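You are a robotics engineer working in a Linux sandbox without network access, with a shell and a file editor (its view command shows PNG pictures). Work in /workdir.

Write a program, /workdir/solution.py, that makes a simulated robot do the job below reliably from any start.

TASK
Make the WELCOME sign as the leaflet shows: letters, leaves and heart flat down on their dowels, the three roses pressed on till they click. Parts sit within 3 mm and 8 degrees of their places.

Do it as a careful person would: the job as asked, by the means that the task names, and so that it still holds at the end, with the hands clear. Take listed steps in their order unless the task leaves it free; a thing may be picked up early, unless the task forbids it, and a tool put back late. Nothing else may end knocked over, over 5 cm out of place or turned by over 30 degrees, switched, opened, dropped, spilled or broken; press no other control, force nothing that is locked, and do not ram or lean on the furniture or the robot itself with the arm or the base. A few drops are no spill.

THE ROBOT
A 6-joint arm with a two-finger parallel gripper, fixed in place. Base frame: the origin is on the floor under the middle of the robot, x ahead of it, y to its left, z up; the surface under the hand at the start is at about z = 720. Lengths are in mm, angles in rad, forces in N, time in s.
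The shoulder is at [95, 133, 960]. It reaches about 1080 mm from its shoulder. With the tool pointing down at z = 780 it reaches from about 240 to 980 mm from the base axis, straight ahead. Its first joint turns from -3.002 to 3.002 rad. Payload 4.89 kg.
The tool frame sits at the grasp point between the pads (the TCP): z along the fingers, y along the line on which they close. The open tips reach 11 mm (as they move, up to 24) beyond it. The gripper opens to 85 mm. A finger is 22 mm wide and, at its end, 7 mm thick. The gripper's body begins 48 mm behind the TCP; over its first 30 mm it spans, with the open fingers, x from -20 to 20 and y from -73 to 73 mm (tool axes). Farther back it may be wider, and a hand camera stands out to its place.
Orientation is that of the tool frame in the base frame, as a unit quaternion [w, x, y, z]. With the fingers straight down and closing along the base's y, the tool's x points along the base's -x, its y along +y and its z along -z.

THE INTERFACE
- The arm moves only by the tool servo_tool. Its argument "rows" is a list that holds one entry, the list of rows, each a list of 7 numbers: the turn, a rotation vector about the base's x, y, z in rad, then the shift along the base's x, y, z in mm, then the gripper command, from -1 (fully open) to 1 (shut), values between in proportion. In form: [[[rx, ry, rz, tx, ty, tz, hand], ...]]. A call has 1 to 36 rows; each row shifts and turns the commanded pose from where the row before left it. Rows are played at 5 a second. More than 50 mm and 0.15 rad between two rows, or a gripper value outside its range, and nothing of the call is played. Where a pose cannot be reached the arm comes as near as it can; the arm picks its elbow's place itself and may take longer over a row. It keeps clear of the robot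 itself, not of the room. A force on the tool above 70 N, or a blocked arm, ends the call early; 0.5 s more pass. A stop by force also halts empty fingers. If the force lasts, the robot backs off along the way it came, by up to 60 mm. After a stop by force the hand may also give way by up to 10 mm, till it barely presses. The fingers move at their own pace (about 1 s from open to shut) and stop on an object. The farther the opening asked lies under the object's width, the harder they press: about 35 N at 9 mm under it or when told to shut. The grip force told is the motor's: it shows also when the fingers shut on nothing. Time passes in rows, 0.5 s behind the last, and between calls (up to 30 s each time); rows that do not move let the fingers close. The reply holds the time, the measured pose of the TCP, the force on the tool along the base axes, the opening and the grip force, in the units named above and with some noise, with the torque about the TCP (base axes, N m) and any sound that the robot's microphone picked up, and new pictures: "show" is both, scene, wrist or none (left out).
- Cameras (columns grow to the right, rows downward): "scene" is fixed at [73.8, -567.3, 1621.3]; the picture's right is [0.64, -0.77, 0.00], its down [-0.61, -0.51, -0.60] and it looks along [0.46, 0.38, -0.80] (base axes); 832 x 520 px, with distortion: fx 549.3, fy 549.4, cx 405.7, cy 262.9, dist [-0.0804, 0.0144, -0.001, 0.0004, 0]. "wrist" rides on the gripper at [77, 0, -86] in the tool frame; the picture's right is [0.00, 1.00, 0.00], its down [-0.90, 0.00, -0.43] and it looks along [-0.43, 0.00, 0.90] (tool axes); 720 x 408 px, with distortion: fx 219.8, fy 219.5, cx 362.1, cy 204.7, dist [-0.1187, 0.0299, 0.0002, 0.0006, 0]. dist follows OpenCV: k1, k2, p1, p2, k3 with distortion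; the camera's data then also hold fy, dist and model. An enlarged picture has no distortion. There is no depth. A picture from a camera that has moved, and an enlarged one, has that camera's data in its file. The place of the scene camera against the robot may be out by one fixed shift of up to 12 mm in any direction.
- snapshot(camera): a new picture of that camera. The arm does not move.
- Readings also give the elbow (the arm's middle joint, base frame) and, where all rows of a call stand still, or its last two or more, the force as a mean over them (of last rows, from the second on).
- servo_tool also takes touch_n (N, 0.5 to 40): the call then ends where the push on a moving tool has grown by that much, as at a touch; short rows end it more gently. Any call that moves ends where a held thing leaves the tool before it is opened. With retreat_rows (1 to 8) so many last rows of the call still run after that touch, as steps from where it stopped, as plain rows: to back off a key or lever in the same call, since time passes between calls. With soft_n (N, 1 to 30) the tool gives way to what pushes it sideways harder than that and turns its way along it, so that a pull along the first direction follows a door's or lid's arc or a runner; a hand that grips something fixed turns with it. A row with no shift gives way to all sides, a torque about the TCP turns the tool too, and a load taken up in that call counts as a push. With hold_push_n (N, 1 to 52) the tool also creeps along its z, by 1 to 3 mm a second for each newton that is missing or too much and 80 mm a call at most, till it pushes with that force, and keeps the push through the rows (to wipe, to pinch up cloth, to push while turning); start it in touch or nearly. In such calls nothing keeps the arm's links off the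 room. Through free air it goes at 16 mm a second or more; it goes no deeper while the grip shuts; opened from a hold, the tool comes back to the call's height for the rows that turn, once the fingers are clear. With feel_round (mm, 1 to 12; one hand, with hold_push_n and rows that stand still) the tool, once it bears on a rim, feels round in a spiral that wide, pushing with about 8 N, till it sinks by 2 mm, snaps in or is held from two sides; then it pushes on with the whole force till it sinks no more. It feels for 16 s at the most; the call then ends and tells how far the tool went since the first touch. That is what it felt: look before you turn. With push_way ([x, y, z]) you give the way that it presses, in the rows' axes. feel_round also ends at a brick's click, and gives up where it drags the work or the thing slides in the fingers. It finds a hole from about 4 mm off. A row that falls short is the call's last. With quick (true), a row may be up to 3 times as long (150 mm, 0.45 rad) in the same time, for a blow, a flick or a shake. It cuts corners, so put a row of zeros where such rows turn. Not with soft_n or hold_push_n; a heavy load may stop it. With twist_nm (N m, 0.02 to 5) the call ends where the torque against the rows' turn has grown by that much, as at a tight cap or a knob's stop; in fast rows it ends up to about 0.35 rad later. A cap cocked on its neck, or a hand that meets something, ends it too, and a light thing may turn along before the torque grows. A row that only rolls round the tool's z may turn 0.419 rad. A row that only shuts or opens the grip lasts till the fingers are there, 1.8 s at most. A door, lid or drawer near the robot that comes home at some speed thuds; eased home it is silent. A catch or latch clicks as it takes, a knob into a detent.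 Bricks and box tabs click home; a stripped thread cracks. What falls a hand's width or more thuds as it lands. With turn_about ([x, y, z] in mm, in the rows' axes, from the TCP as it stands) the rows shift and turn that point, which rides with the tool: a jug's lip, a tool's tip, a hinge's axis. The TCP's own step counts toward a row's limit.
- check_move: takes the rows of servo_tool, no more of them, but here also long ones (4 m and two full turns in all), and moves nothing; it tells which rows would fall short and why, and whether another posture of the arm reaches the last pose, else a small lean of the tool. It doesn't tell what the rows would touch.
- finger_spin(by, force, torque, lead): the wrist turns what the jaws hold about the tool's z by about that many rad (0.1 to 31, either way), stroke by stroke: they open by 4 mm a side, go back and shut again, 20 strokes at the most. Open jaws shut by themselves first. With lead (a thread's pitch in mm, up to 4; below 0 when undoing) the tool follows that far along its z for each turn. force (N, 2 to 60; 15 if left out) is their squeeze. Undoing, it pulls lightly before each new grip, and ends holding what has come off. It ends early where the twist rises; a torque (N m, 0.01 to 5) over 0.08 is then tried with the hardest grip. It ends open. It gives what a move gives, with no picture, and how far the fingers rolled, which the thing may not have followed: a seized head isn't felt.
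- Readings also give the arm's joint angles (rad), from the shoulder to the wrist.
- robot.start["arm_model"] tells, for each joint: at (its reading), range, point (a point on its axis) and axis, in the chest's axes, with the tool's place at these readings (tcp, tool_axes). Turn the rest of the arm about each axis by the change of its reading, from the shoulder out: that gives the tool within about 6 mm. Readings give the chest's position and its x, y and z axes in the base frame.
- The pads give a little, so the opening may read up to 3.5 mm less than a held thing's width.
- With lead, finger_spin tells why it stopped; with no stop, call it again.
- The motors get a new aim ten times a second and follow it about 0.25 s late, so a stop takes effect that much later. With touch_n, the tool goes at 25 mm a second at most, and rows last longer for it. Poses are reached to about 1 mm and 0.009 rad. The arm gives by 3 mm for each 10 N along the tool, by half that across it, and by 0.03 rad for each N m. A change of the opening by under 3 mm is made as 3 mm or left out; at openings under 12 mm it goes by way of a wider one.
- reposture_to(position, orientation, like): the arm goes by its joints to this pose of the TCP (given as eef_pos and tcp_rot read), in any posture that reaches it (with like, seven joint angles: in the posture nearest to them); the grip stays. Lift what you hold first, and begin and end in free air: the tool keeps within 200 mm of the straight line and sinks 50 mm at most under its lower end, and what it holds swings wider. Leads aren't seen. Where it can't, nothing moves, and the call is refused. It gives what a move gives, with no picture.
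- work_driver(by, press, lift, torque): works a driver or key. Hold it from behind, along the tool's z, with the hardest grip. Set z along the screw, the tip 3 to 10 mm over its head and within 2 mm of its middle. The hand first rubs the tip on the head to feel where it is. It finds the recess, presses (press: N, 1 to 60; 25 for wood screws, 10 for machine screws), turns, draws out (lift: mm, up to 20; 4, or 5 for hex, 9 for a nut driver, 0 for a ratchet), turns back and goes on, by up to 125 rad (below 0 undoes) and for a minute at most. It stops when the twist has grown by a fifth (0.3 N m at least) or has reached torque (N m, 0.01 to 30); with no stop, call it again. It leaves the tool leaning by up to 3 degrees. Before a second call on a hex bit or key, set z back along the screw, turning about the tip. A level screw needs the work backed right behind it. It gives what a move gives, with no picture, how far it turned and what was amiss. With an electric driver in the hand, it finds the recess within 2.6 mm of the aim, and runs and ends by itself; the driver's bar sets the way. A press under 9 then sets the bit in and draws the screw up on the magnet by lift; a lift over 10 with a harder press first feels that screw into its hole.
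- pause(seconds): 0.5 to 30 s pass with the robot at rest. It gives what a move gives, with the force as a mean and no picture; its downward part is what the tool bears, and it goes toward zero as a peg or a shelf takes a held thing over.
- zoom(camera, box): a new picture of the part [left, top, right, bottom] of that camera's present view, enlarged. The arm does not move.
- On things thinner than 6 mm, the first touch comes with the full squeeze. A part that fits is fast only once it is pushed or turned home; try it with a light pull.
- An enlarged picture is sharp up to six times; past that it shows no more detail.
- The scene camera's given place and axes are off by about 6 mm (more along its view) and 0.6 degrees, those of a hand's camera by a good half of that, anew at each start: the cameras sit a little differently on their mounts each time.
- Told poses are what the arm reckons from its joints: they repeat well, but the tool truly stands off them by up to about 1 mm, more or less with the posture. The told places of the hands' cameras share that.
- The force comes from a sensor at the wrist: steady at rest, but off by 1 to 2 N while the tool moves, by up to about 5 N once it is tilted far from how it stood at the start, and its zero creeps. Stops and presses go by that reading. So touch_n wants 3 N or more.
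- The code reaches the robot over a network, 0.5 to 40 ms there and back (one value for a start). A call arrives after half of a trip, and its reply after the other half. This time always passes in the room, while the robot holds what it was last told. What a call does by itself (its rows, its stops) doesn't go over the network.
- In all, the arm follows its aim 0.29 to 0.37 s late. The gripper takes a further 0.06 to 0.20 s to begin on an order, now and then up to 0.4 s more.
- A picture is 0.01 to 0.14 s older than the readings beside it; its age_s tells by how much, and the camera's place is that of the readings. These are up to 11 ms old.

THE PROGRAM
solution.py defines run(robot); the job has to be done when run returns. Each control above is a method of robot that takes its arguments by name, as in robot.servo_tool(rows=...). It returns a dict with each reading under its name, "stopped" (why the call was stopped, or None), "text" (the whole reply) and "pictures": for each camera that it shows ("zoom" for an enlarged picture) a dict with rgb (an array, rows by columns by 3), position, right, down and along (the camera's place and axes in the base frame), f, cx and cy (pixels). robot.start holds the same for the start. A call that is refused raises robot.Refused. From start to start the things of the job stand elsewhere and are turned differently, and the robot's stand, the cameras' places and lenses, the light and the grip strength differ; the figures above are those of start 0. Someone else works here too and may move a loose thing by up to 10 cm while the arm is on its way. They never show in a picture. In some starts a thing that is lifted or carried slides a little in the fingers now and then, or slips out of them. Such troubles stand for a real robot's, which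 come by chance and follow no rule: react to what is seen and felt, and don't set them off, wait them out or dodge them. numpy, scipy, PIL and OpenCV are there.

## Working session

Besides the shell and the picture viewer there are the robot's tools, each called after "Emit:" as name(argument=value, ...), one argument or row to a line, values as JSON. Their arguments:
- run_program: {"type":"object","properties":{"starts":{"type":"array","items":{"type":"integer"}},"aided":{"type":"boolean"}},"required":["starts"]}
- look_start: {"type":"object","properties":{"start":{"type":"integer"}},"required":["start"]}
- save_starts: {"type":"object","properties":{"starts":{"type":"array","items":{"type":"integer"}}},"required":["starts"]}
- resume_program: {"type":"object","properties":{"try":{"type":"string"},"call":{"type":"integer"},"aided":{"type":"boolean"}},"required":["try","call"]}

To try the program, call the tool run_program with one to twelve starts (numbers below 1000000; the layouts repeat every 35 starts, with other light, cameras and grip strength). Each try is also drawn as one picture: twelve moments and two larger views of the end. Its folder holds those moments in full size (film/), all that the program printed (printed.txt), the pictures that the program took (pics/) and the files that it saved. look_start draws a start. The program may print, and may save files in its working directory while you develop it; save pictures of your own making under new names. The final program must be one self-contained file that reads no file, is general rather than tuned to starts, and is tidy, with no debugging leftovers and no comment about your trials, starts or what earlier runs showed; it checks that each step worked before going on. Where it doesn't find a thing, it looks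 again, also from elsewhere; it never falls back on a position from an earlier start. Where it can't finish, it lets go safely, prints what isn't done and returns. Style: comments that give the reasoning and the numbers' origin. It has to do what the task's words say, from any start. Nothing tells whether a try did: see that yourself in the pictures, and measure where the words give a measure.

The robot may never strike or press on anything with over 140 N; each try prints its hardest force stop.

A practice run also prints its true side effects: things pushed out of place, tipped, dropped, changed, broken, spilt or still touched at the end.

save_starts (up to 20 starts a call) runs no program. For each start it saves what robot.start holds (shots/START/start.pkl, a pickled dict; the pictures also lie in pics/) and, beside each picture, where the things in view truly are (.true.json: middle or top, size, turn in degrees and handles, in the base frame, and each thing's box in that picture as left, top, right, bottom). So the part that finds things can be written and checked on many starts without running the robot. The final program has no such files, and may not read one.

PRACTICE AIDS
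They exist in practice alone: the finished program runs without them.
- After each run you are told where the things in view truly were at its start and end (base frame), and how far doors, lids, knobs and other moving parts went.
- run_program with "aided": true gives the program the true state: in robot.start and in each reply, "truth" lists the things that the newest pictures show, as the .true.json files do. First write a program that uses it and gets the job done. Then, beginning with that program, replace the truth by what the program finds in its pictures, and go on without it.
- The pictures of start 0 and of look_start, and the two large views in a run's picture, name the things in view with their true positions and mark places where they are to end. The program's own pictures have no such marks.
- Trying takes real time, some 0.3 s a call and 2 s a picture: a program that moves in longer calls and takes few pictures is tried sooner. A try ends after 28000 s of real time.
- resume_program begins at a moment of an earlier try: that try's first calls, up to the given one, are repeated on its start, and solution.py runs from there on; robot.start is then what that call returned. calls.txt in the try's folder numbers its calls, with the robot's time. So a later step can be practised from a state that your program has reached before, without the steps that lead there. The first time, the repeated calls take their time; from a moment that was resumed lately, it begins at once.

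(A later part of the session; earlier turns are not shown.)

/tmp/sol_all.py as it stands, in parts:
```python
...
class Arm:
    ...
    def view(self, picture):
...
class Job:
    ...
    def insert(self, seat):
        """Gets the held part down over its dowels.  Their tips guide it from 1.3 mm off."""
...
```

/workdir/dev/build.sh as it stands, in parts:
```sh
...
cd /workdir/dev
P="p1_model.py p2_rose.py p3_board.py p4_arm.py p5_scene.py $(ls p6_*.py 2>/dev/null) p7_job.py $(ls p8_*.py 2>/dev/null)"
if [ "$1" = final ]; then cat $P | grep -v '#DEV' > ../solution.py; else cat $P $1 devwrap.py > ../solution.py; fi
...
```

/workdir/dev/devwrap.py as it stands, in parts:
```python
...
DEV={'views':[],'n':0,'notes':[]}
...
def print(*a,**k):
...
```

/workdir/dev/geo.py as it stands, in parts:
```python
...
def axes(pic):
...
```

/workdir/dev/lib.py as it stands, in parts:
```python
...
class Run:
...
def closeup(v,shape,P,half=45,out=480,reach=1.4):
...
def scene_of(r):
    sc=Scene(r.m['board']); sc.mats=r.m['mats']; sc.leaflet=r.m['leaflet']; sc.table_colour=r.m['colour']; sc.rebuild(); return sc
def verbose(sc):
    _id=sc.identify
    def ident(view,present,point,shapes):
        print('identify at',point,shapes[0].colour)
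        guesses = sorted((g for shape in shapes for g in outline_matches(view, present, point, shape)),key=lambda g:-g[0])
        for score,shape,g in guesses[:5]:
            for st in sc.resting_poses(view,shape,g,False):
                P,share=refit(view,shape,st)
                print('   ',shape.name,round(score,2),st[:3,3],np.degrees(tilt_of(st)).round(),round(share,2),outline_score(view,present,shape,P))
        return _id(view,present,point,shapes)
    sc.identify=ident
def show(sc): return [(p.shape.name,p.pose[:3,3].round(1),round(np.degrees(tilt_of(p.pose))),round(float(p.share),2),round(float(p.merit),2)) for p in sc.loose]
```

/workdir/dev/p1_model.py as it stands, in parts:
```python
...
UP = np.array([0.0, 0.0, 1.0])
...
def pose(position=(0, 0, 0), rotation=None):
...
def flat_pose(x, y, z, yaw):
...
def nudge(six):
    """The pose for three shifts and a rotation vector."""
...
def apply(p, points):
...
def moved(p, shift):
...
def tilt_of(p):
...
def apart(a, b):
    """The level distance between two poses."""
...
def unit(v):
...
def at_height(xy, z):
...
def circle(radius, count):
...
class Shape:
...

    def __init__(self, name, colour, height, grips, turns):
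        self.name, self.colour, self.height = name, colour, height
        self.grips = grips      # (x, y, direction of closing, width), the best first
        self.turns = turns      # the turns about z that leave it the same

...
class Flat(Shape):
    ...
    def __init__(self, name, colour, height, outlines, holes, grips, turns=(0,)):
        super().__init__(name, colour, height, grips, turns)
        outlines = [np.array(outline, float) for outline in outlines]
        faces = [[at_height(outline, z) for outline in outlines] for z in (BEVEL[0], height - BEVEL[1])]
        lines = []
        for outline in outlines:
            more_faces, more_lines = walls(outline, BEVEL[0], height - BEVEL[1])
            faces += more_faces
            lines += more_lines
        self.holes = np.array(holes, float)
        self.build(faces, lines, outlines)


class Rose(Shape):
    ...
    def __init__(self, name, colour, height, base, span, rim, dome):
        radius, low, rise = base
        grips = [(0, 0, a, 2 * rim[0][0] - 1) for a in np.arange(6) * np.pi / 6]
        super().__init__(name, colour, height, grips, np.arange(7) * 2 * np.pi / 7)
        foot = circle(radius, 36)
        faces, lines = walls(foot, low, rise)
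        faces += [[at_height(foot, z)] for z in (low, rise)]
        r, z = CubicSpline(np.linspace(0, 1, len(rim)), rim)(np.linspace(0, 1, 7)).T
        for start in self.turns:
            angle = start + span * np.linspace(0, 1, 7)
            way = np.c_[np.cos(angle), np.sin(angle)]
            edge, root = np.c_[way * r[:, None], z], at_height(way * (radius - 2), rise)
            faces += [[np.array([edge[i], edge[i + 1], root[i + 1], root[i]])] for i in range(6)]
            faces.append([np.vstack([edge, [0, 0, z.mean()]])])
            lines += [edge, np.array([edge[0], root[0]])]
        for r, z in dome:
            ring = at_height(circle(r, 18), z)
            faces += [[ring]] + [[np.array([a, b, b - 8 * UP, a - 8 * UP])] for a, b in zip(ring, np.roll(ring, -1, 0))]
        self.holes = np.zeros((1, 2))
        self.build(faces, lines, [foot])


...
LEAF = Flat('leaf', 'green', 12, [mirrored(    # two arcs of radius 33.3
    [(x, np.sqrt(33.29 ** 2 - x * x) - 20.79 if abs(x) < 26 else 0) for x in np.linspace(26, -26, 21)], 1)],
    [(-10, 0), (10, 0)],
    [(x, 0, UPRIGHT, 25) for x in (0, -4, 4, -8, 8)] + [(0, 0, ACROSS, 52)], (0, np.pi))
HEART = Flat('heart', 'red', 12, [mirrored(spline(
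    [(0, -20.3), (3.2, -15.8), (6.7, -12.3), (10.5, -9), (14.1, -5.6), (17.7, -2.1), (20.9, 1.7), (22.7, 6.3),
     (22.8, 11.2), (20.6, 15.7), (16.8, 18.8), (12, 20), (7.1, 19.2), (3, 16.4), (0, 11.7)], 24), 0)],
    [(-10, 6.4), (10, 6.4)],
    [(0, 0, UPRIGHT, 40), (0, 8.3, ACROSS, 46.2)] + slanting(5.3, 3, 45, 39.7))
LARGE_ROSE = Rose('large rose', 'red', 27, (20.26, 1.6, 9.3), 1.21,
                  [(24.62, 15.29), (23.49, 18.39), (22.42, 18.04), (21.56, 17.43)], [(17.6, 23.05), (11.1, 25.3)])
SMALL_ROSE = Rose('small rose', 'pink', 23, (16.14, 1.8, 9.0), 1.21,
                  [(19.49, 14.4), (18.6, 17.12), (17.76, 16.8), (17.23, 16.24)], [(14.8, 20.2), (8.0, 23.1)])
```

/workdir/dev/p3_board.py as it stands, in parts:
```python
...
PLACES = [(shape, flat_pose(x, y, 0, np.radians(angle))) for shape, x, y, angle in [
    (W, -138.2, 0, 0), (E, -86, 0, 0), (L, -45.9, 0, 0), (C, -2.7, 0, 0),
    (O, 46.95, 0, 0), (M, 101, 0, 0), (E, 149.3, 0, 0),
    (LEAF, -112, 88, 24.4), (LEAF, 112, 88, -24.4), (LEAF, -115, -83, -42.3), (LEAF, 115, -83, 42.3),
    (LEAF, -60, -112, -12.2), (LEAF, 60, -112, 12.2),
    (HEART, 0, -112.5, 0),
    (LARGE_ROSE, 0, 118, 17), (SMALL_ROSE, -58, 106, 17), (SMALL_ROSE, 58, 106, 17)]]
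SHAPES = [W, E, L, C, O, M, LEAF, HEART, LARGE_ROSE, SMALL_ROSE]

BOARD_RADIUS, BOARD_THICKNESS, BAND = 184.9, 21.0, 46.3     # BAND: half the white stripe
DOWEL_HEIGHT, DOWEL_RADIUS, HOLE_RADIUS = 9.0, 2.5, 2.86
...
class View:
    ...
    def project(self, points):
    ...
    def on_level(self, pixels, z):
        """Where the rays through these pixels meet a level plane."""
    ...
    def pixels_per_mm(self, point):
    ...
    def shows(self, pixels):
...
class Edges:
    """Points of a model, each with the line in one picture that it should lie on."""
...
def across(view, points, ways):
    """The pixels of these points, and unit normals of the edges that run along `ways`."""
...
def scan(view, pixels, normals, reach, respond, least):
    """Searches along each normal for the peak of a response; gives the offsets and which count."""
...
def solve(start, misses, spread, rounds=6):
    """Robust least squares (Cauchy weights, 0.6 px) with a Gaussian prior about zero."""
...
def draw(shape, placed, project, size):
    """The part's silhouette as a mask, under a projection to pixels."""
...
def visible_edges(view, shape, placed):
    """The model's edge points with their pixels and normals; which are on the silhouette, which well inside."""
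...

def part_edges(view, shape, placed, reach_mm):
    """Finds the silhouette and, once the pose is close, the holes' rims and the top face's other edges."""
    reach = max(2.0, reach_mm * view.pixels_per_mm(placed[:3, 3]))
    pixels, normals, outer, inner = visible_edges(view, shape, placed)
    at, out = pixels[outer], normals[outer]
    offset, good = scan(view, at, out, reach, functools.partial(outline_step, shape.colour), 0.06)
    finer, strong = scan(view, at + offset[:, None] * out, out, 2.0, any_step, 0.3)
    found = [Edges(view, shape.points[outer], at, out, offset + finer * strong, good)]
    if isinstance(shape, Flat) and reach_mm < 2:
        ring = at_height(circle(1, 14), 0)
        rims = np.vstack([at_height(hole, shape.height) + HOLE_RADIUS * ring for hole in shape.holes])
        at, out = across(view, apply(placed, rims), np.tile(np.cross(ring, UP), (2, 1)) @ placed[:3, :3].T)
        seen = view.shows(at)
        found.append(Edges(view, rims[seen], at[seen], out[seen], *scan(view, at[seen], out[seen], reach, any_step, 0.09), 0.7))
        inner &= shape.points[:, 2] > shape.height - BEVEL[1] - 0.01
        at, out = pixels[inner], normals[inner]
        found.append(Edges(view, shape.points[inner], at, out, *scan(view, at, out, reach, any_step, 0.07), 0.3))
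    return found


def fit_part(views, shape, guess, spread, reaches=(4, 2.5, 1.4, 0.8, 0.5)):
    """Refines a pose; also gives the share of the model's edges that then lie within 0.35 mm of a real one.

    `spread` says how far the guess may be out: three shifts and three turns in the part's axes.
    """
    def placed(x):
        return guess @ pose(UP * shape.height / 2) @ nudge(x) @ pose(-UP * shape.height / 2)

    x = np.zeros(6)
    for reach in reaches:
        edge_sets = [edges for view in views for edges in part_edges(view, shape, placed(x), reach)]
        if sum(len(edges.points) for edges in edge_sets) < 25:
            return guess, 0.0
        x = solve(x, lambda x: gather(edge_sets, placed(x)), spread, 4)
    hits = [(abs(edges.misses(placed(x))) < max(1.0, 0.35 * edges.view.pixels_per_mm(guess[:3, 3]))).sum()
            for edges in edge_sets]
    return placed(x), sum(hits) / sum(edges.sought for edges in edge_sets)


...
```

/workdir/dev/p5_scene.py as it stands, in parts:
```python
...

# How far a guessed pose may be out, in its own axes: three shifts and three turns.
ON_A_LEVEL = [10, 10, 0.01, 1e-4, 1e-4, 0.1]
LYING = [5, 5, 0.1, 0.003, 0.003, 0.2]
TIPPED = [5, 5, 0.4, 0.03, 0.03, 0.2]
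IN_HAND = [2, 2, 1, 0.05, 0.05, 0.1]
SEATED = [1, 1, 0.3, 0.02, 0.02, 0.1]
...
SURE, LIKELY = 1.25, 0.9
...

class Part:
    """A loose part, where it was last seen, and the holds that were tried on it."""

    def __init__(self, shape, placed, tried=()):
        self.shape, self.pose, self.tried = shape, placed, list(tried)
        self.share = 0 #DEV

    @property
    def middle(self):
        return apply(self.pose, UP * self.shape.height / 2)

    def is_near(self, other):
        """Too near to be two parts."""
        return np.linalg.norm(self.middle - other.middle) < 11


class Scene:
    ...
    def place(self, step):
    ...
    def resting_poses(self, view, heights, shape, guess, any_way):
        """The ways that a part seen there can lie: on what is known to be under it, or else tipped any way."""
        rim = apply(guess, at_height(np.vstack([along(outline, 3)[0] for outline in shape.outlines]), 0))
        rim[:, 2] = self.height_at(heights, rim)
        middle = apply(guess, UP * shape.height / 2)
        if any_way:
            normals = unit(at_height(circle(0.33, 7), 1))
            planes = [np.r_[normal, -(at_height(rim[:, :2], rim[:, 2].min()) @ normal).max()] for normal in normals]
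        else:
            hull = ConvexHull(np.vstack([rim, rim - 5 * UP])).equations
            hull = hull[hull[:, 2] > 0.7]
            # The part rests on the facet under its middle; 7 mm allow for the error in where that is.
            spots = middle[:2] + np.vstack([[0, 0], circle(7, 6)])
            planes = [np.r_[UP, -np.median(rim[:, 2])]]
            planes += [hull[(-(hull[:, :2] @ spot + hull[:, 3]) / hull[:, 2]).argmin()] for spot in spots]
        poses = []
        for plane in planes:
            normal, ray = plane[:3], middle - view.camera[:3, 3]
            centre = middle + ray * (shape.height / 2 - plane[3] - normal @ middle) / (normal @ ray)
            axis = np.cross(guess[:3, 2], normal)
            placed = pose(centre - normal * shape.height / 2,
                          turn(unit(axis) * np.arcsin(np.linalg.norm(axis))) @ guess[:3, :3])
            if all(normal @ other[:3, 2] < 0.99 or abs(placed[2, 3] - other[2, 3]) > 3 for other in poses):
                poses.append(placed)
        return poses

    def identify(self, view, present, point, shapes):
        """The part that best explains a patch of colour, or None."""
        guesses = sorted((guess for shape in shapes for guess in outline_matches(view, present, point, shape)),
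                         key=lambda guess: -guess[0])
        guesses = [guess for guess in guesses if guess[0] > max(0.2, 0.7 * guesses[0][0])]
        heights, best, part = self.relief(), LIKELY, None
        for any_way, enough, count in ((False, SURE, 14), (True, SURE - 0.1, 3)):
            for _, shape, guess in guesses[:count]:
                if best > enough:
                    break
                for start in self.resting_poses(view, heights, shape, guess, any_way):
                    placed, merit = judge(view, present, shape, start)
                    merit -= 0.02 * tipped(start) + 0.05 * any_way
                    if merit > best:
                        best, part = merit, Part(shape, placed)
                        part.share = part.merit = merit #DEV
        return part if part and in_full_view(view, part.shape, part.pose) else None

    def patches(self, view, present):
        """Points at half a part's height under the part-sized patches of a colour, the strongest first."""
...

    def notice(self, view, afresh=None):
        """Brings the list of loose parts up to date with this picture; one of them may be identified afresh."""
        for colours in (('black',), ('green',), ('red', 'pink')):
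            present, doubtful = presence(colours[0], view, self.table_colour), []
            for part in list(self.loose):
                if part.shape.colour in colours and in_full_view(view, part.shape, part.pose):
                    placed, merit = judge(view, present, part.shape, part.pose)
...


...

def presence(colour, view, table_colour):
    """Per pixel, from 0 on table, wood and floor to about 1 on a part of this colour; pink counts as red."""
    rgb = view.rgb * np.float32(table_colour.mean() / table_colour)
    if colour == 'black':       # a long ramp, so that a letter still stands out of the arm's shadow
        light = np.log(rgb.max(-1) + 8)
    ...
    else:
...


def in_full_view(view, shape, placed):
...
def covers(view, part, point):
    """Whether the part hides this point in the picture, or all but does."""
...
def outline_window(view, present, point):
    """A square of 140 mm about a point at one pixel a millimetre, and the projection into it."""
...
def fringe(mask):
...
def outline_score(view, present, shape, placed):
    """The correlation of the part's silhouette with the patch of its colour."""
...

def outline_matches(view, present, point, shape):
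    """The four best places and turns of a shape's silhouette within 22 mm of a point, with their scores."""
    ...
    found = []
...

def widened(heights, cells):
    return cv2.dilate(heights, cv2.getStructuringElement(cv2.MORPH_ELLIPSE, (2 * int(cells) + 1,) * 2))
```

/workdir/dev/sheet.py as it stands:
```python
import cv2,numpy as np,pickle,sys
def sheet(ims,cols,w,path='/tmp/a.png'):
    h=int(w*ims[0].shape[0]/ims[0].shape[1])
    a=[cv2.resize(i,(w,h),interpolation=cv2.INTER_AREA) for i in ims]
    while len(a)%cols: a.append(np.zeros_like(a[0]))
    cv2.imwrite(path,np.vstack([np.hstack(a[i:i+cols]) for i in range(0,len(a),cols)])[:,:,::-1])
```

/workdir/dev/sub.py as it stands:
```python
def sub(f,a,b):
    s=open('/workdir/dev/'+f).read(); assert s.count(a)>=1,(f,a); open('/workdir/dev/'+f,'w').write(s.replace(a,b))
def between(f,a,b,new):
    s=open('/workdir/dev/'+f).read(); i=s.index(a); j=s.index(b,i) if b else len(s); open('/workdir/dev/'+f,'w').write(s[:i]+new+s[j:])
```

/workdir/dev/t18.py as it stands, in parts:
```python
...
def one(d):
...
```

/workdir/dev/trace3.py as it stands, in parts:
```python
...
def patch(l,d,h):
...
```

View /tmp/a.png

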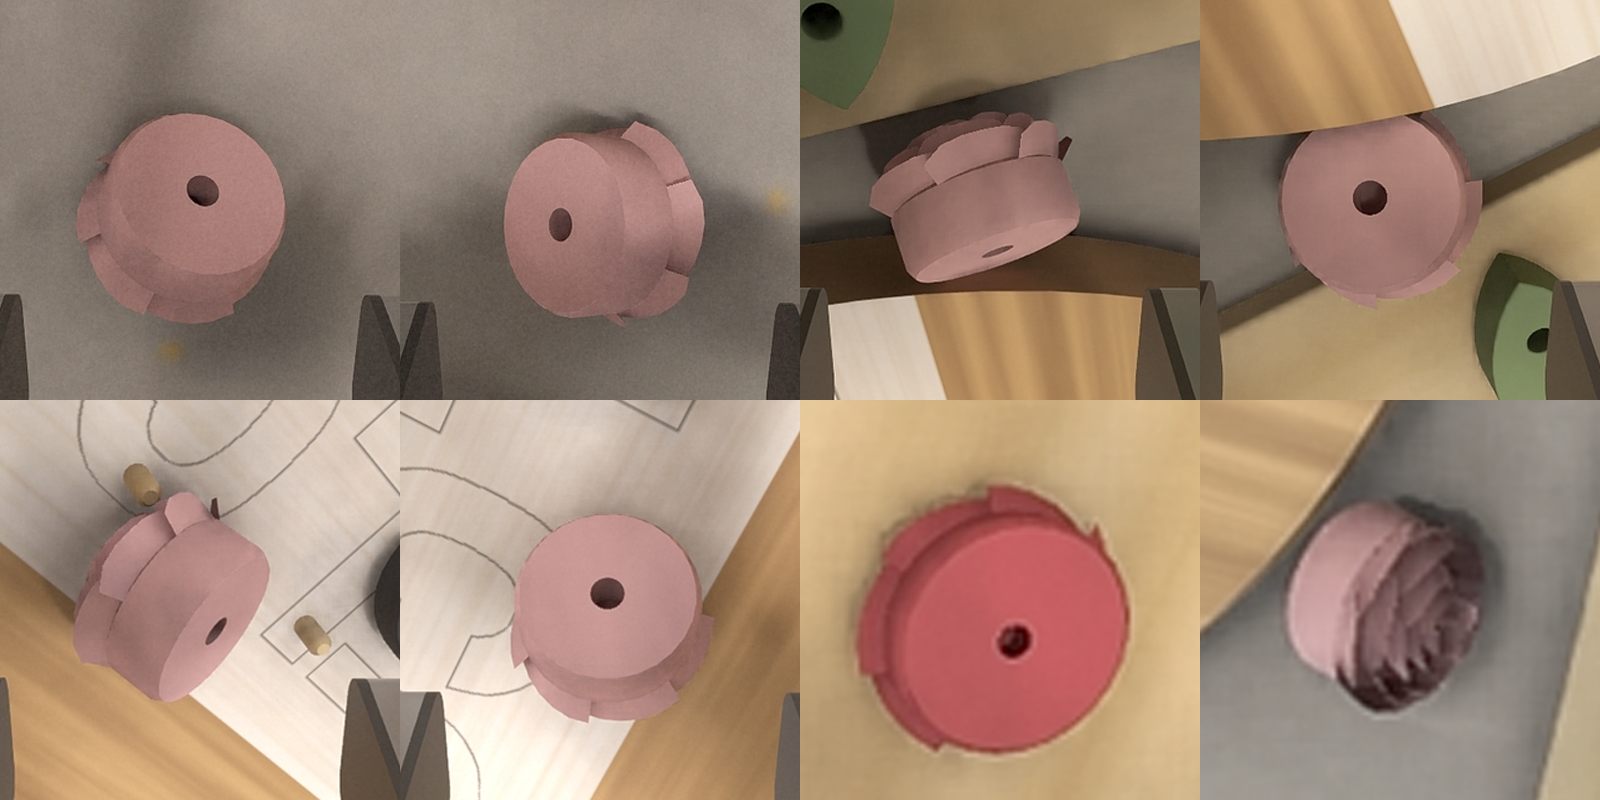

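```bash
cd /workdir/dev && cp -r p*.py bak/ 2>/dev/null; mkdir -p bak/pre_turn && cp p*.py bak/pre_turn/ && cat > /tmp/e1.py <<'E'
import sys; sys.path.insert(0,'/workdir/dev')
from sub import sub, between
# ---- model
sub('p1_model.py','''    def __init__(self, name, colour, height, grips, turns):
        self.name, self.colour, self.height = name, colour, height
''','''    def __init__(self, name, colour, height, waist, grips, turns):
        self.name, self.colour, self.height = name, colour, height
        self.waist = waist      # the height at which the pads bear on it
''')
sub('p1_model.py','super().__init__(name, colour, height, grips, turns)','super().__init__(name, colour, height, height / 2, grips, turns)')
sub('p1_model.py','super().__init__(name, colour, height, grips, np.arange','super().__init__(name, colour, height, rim[0][1], grips, np.arange')
sub('p3_board.py','''SHAPES = [W, E, L, C, O, M, LEAF, HEART, LARGE_ROSE, SMALL_ROSE]
''','''FAMILIES = [[W, E, L, C, O, M], [LEAF], [HEART, LARGE_ROSE, SMALL_ROSE]]    # alike in colour
ONE_SIDED = [L, LARGE_ROSE, SMALL_ROSE]     # the others have a mirror line and holes right through
''')
between('p3_board.py','def part_edges(','    x = np.zeros(6)\n    for reach in reaches:\n        edge_sets = [edges for view in views for edges in part_edges','''def part_edges(view, shape, placed, reach_mm):
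    """Finds the silhouette and, once the pose is close, the holes and other edges of a flat face in view."""
    reach = max(2.0, reach_mm * view.pixels_per_mm(placed[:3, 3]))
    pixels, normals, outer, inner = visible_edges(view, shape, placed)
    at, out = pixels[outer], normals[outer]
    offset, good = scan(view, at, out, reach, functools.partial(outline_step, shape.colour), 0.06)
    finer, strong = scan(view, at + offset[:, None] * out, out, 2.0, any_step, 0.3)
    found = [Edges(view, shape.points[outer], at, out, offset + finer * strong, good)]
    facing = unit(view.camera[:3, 3] - placed[:3, 3]) @ placed[:3, 2]
    if reach_mm < 2 and (facing < -0.3 or facing > 0.3 and isinstance(shape, Flat)):
        face, ring = shape.height * (facing > 0), at_height(circle(1, 14), 0)
        rims = np.vstack([at_height(hole, face) + HOLE_RADIUS * ring for hole in shape.holes])
        ways = np.tile(np.cross(ring, UP), (len(shape.holes), 1))
        at, out = across(view, apply(placed, rims), ways @ placed[:3, :3].T)
        seen = view.shows(at)
        found.append(Edges(view, rims[seen], at[seen], out[seen], *scan(view, at[seen], out[seen], reach, any_step, 0.09), 0.7))
        inner &= abs(shape.points[:, 2] - face) <= abs(shape.points[:, 2] - face).min() + 0.01
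        at, out = pixels[inner], normals[inner]
        found.append(Edges(view, shape.points[inner], at, out, *scan(view, at, out, reach, any_step, 0.07), 0.3))
    return found


def fit_part(views, shape, guess, spread, reaches=(4, 2.5, 1.4, 0.8, 0.5)):
    """Refines a pose; also gives the share of the model's edges that then lie within 0.35 mm of a real one.

    `spread` says how far the guess may be out: three shifts and three turns in the base's axes.
    """
    def placed(x):
        return pose(middle) @ nudge(x) @ moved(guess, -middle)

    middle = apply(guess, UP * shape.height / 2)
''')
# ---- scene
sub('p5_scene.py','''# How far a guessed pose may be out, in its own axes: three shifts and three turns.''','''# How far a guessed pose may be out: three shifts and three turns.''')
sub('p5_scene.py','''IN_HAND = [''','''TUMBLED = [5, 5, 5, 0.2, 0.2, 0.2]
IN_HAND = [''')
between('p5_scene.py','class Part:','    @property','''class Part:
    """A loose part, where it was last seen, how well that fitted, and the holds that were tried on it."""

    def __init__(self, shape, placed, merit=0.0, tried=()):
        self.shape, self.pose, self.merit, self.tried = shape, placed, merit, list(tried)

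''')
sub('p5_scene.py','''            planes += [hull[(-(hull[:, :2] @ spot + hull[:, 3]) / hull[:, 2]).argmin()] for spot in spots]''',
'''            planes += [hull[(-(hull[:, :2] @ spot + hull[:, 3]) / hull[:, 2]).argmin()] for spot in spots if len(hull)]''')
sub('p5_scene.py','''                    placed, merit = judge(view, present, shape, start)
                    merit -= 0.02 * tipped(start) + 0.05 * any_way
                    if merit > best:
                        best, part = merit, Part(shape, placed)
                        part.share = part.merit = merit #DEV
''','''                    placed, merit = judge([view], [present], shape, start)
                    merit -= 0.02 * tipped(start) + 0.05 * any_way
                    if merit > best:
                        best, part = merit, Part(shape, placed, merit)
''')
between('p5_scene.py','    def notice(self','def presence(','''    def explains(self, view, point, family, merit=0.0):
        """Whether a known part of this family, rated as high as that, accounts for a patch."""
        parts = [Part(PLACES[step][0], self.place(step), SURE) for step in self.done] + self.loose
        return any(covers(view, part, point) for part in parts if part.shape in family and part.merit >= merit)

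    def enter(self, part):
        """Adds a part to the list; of two readings of one thing, the better one stays."""
        if any(part.is_near(Part(PLACES[step][0], self.place(step))) for step in self.done):
            return
        rivals = [other for other in self.loose if other.shape in family_of(part.shape) and other.is_near(part)]
        best = max([part] + rivals, key=lambda other: other.merit)
        best.tried = max((other.tried for other in [part] + rivals), key=len)
        self.loose = [other for other in self.loose if other not in rivals] + [best]

    def notice(self, view, afresh=None):
        """Brings the list of loose parts up to date with this picture; one of them may be identified afresh."""
        for family in FAMILIES:
            present, doubtful = presence(family, view, self.table_colour), []
            for part in list(self.loose):
                if part.shape in family and in_full_view(view, part.shape, part.pose):
                    placed, part.merit = judge([view], [present], part.shape, part.pose)
                    if part.merit < SURE or part is afresh or apart(placed, part.pose) > 4:
                        self.loose.remove(part)
                        doubtful += [part] if part.merit > LIKELY else []
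                    part.pose = placed
            for point in self.patches(view, present):
                part = None if self.explains(view, point, family) else self.identify(view, present, point - 8 * UP, family)
                if part:
                    self.enter(part)
            for part in doubtful:
                self.enter(part)

    def unexplained(self, view, family):
        """The patches of this family's colour that no part accounts for beyond doubt."""
        points = self.patches(view, presence(family, view, self.table_colour))
        return [point for point in points if not self.explains(view, point, family, SURE)]

    def unravel(self, views, point, shape):
        """Finds out what lies at a point, any way up, from pictures taken from several sides; `shape` is tried first."""
        family = family_of(shape)
        presents = [presence(family, view, self.table_colour) for view in views]
        there = [part for part in self.loose if part.shape in family and covers(views[0], part, point)]
        for part in there:
            part.pose, part.merit = judge(views, presents, part.shape, part.pose)
        best = max(there + [Part(shape, None)], key=lambda part: part.merit)
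        for shape in sorted(family, key=lambda other: other is not shape):
            for guess in tumbled_matches(views, presents, point, shape) if best.merit < SURE else ():
                placed, merit = judge(views, presents, shape, guess)
                if merit > best.merit:
                    best = Part(shape, placed, merit)
        print('   unravel n%d' % views[-1].n, point.round(), [(p.shape.name, round(float(p.merit), 2)) for p in there], '->', best.shape.name, round(best.merit, 2), best.merit and (best.middle.round(1), round(np.degrees(tilt_of(best.pose))))) #DEV
        DEV['notes'].append(('unravel', [v.n for v in views], point, best.shape.name, best.pose, best.merit)) #DEV
        if best.merit > LIKELY:
            self.enter(best)
        self.loose = [part for part in self.loose if part not in there or part.merit > LIKELY]


def family_of(shape):
    return next(family for family in FAMILIES if shape in family)


def tipped(placed):
    return tilt_of(placed) > 0.05


def refit(views, shape, placed):
    """One picture hardly tells a part's height, so that is then left nearly as it is."""
    spread = TUMBLED if len(views) > 1 else TIPPED if tipped(placed) else LYING
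    return fit_part(views, shape, placed, spread, (6, 4, 2.5, 1.4, 0.8, 0.5))


def judge(views, presents, shape, start):
    """Refines a pose, and rates it by its edges and by its patch of colour."""
    placed, share = refit(views, shape, start)
    score = np.mean([outline_score(view, present, shape, placed) for view, present in zip(views, presents)])
    return placed, (share > 0.55) * (share + 0.5 * score)


''')
sub('p5_scene.py','''def presence(colour, view, table_colour):
    """Per pixel, from 0 on table, wood and floor to about 1 on a part of this colour; pink counts as red."""
    rgb = view.rgb * np.float32(table_colour.mean() / table_colour)
''','''def presence(family, view, table_colour):
    """Per pixel, from 0 on table, wood and floor to about 1 on a part of this family's colour."""
    colour, rgb = family[0].colour, view.rgb * np.float32(table_colour.mean() / table_colour)
''')
between('p5_scene.py','def outline_matches(','def widened(','''def match_outline(view, window, project, point, shape, placed):
    """How well a silhouette suits the window about a point, within 22 mm; and the pixel that the point then goes to."""
    mask = draw(shape, placed, project, (141, 141))
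    kernel = np.float32(mask / mask.sum() - fringe(mask) / fringe(mask).sum())
    _, score, _, where = cv2.minMaxLoc(cv2.matchTemplate(window, kernel[22:-22, 22:-22], cv2.TM_CCORR))
    return score, view.project(point) + (np.array(where) - 22) * view.pixels_per_mm(point)


def outline_matches(view, present, point, shape):
    """The four best places and turns for a shape that lies face up near a point, with their scores."""
    window, found = outline_window(view, present, point), []
    for yaw in np.arange(0, 2 * np.pi / len(shape.turns) - 0.01, np.pi / 12):
        score, pixel = match_outline(view, *window, point, shape, flat_pose(*point, yaw))
        found.append((score, shape, flat_pose(*view.on_level(pixel, point[2]), yaw)))
    peaks = [guess for k, guess in enumerate(found) if guess[0] >= max(found[k - 1][0], found[(k + 1) % len(found)][0])]
    return sorted(peaks, key=lambda guess: -guess[0])[:4]


def tumbled_matches(views, presents, point, shape):
    """The best poses for a shape that lies any way up near a point.  The turns tried are about 8 degrees apart."""
    windows, found = [outline_window(view, present, point) for view, present in zip(views, presents)], []
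    for rotation in Rotation.random(5000 // len(shape.turns), random_state=0).as_matrix():
        if shape in ONE_SIDED or rotation[2, 2] > 0:
            placed = pose(point, rotation) @ pose(-UP * shape.height / 2)
            scores, pixels = zip(*(match_outline(view, *window, point, shape, placed) for view, window in zip(views, windows)))
            found.append((sum(scores), placed, pixels))
    poses = []
    for _, placed, pixels in sorted(found, key=lambda guess: -guess[0])[:40]:
        shift = solve(np.zeros(3), lambda x: (np.concatenate([view.project(point + x) for view in views]) - np.ravel(pixels), 1),
                      [20, 20, 20], 2)
        if len(poses) < 10 and all(np.trace(other[:3, :3].T @ placed[:3, :3]) < 2.93 for other in poses):  # 15 degrees
            poses.append(moved(placed, shift))
    return poses


''')
E
python3 /tmp/e1.py; cat t18.py; grep -n "SHAPES\|refit(\|judge(\|presence(\|\.share\|Part(" p[6-8]*.py
```

```text
from lib import *
import time
from multiprocessing import Pool
def one(d):
    r=Run(os.path.basename(d)); t0=time.time()
    sc=scene_of(r)
    vs=[r.view(n) for n,v in r.meta.items() if v['f']>260 and v['tag']=='look_round'][:6]
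    for v in vs: sc.notice(v)
    T=truth(r.start); out=[]
    for p in sc.loose:
        t=min(T,key=lambda t:np.hypot(*(np.array(t['centre'][:2])-p.middle[:2])))
        d=p.middle-t['centre']; ok=t['name'].lower().endswith(p.shape.name.lower())
        dy=(np.degrees(yaw_of(p.pose))-t['yaw']+180/len(p.shape.turns))%(360/len(p.shape.turns))-180/len(p.shape.turns)
        if p.shape.name=='small rose' and not ok and np.hypot(*d[:2])>20: out.append(f"sr({p.share:.2f},{p.merit:.2f},tilt {np.degrees(tilt_of(p.pose)):.0f})"); continue
        bad=not ok or abs(d).max()>2.2 or (abs(dy)>4 and isinstance(p.shape,Flat)) or abs(np.degrees(tilt_of(p.pose))-t['tilt'])>4
        if bad or p.share<1.2: out.append(f"{'BAD ' if bad else ''}{p.shape.name}{'' if ok else '!='+t['name']} {p.share:.2f} {p.merit:.2f}"+(f" d{d.round(1)} yaw{dy:.0f} tilt {np.degrees(tilt_of(p.pose)):.0f}/{t['tilt']}" if bad else ''))
    return (r.start,len(sc.loose),'%.0fs'%(time.time()-t0),'missing',[(t['name'],t['centre'],t['tilt']) for t in T if 'board' not in t['name'] and 'leaflet' not in t['name'] and all(np.hypot(*(np.array(t['centre'][:2])-p.middle[:2]))>10 for p in sc.loose)],'; '.join(out))
if __name__=='__main__':
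    for o in Pool(2).map(one,sorted(sum([glob.glob('/workdir/runs/'+a+'_*') for a in sys.argv[1:]],[]))): print(*o)
p8_work.py:16:        print('survey', len(self.scene.loose), [(p.shape.name[-4:], round(p.share, 2)) for p in self.scene.loose if p.share < 1.25], 'mats', len(self.scene.mats), 'leaflet', self.scene.leaflet is not None) #DEV
p8_work.py:124:        placed, share = refit(view, part.shape, part.pose)
p8_work.py:125:        print('%-10s n%d at' % (part.shape.name, view.n), placed[:3, 3].round(), 'tilt %.0f plan %.1f hold %.1f lean %.0f w %.0f share %.2f/%.2f shift %.1f' % (np.degrees(tilt_of(placed)), DEV['plan'], hold.cost, np.degrees(np.linalg.norm(lean_and_yaw(tool)[0])), hold.width, part.share, share, apart(placed, part.pose)), end=' ') #DEV
p8_work.py:147:        self.held, self.gripped = Part(part.shape, inverse(held), part.tried), arm.opening
p8_work.py:218:        scene.loose.append(Part(part.shape, tool @ part.pose, part.tried))
```

```bash
cd /workdir/dev && python3 - <<'E'
import sys; sys.path.insert(0,'/workdir/dev')
from sub import sub, between
s=open('lib.py').read()
s=s[:s.index('def verbose')]+"def show(sc): return [(p.shape.name,p.pose[:3,3].round(1),round(np.degrees(tilt_of(p.pose))),round(float(p.merit),2)) for p in sc.loose]\nDEV={'notes':[]}\n"
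open('lib.py','w').write(s)
s=open('t18.py').read().replace('{p.share:.2f},','').replace('{p.share:.2f} ','').replace('p.share','p.merit'); open('t18.py','w').write(s)
E
cat > t19.py <<'E'
from lib import *
import time
from multiprocessing import Pool
cases=[('012_start37',(268,306),(791,129,733),SMALL_ROSE),('012_start39',(255,277,337),(624,-208,733),SMALL_ROSE),('012_start45',(270,337),(714,-132,753),SMALL_ROSE),
 ('012_start37',(216,220,232),(578,42,727),L),('012_start36',(324,330,332),(665,-63,750),L)]
def one(c):
    pat,ns,p,shape=c; r=Run(pat); sc=scene_of(r); vs=[r.view(n) for n in ns]; t=time.time()
    sc.unravel(vs,np.array(p,float),shape); print('%.0fs'%(time.time()-t))
    part=sc.loose[0] if sc.loose else None
    return [closeup(v,part.shape,part.pose,36,330) for v in vs] if part else []
if __name__=='__main__':
    ims=sum(Pool(2).map(one,cases,1),[]); sheet(ims,5,330)
E
nproc; python3 t19.py
```

```text
2Traceback (most recent call last):
  File "/workdir/dev/t19.py", line 12, in <module>
    ims=sum(Pool(2).map(one,cases,1),[]); sheet(ims,5,330)
TypeError: can only concatenate list (not "NoneType") to list
```

View /tmp/a.png

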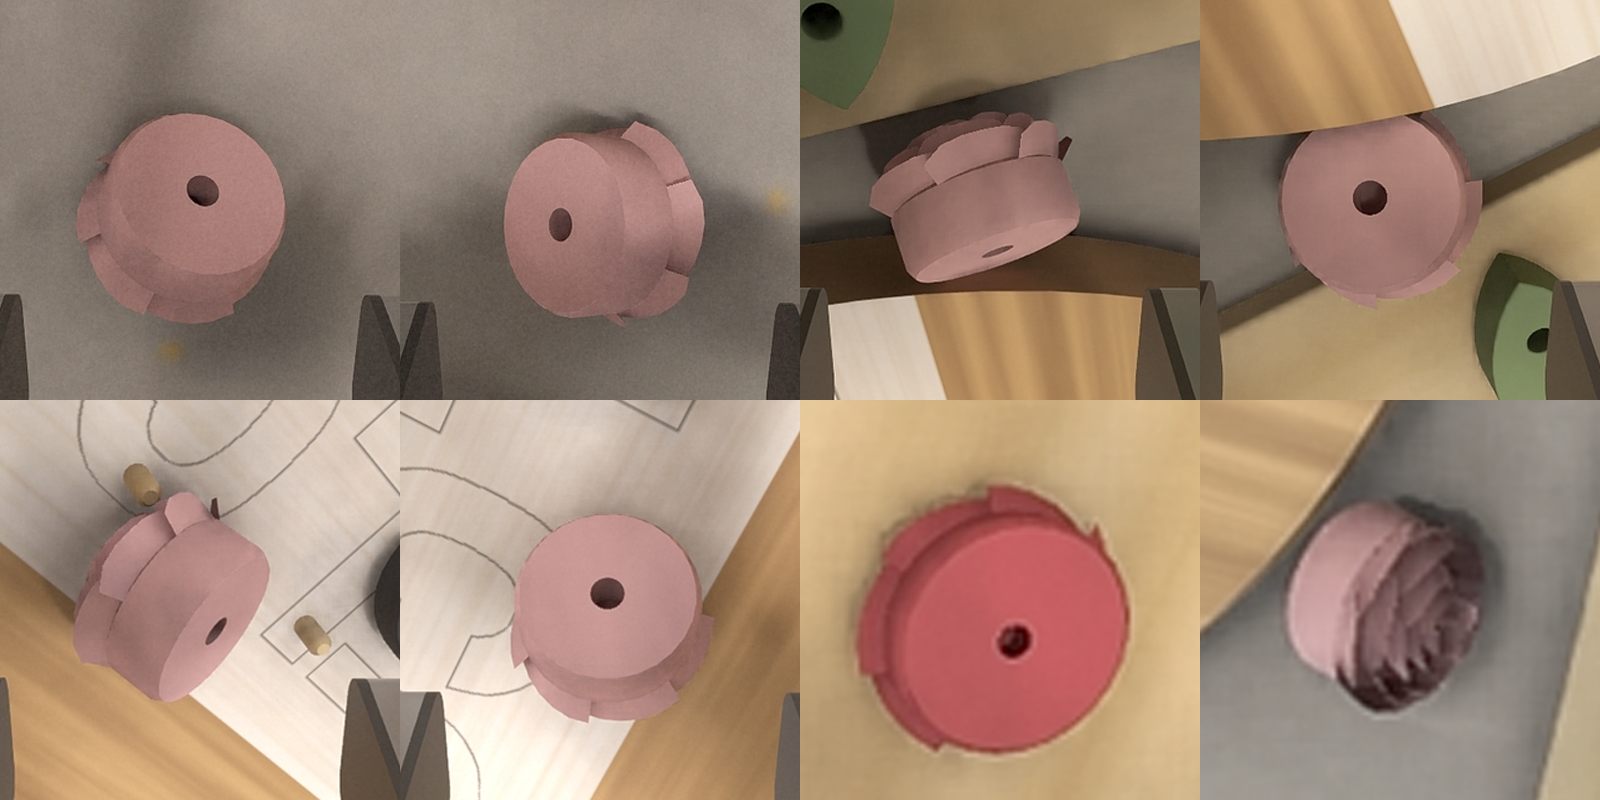

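```bash
cd /workdir/dev && sed -i 's/ims=sum(Pool(2).map(one,cases,1),\[\])/ims=sum([one(c) for c in cases],[])/' t19.py && python3 t19.py
```

```text
   unravel n306 [791. 129. 733.] [] -> small rose 1.22 (array([789.7, 124.6, 735.6]), 145)
12s
   unravel n337 [ 624. -208.  733.] [] -> small rose 1.14 (array([ 627.4, -209. ,  736.8]), 145)
17s
   unravel n337 [ 714. -132.  753.] [] -> small rose 1.18 (array([ 717.6, -136.5,  757. ]), 146)
12s
   unravel n232 [578.  42. 727.] [] -> letter O 1.18 (array([552.6,  30.4, 727.6]), 1)
64s
   unravel n332 [665. -63. 750.] [] -> letter L 1.29 (array([658.7, -40.6, 747.7]), 178)
18s
```

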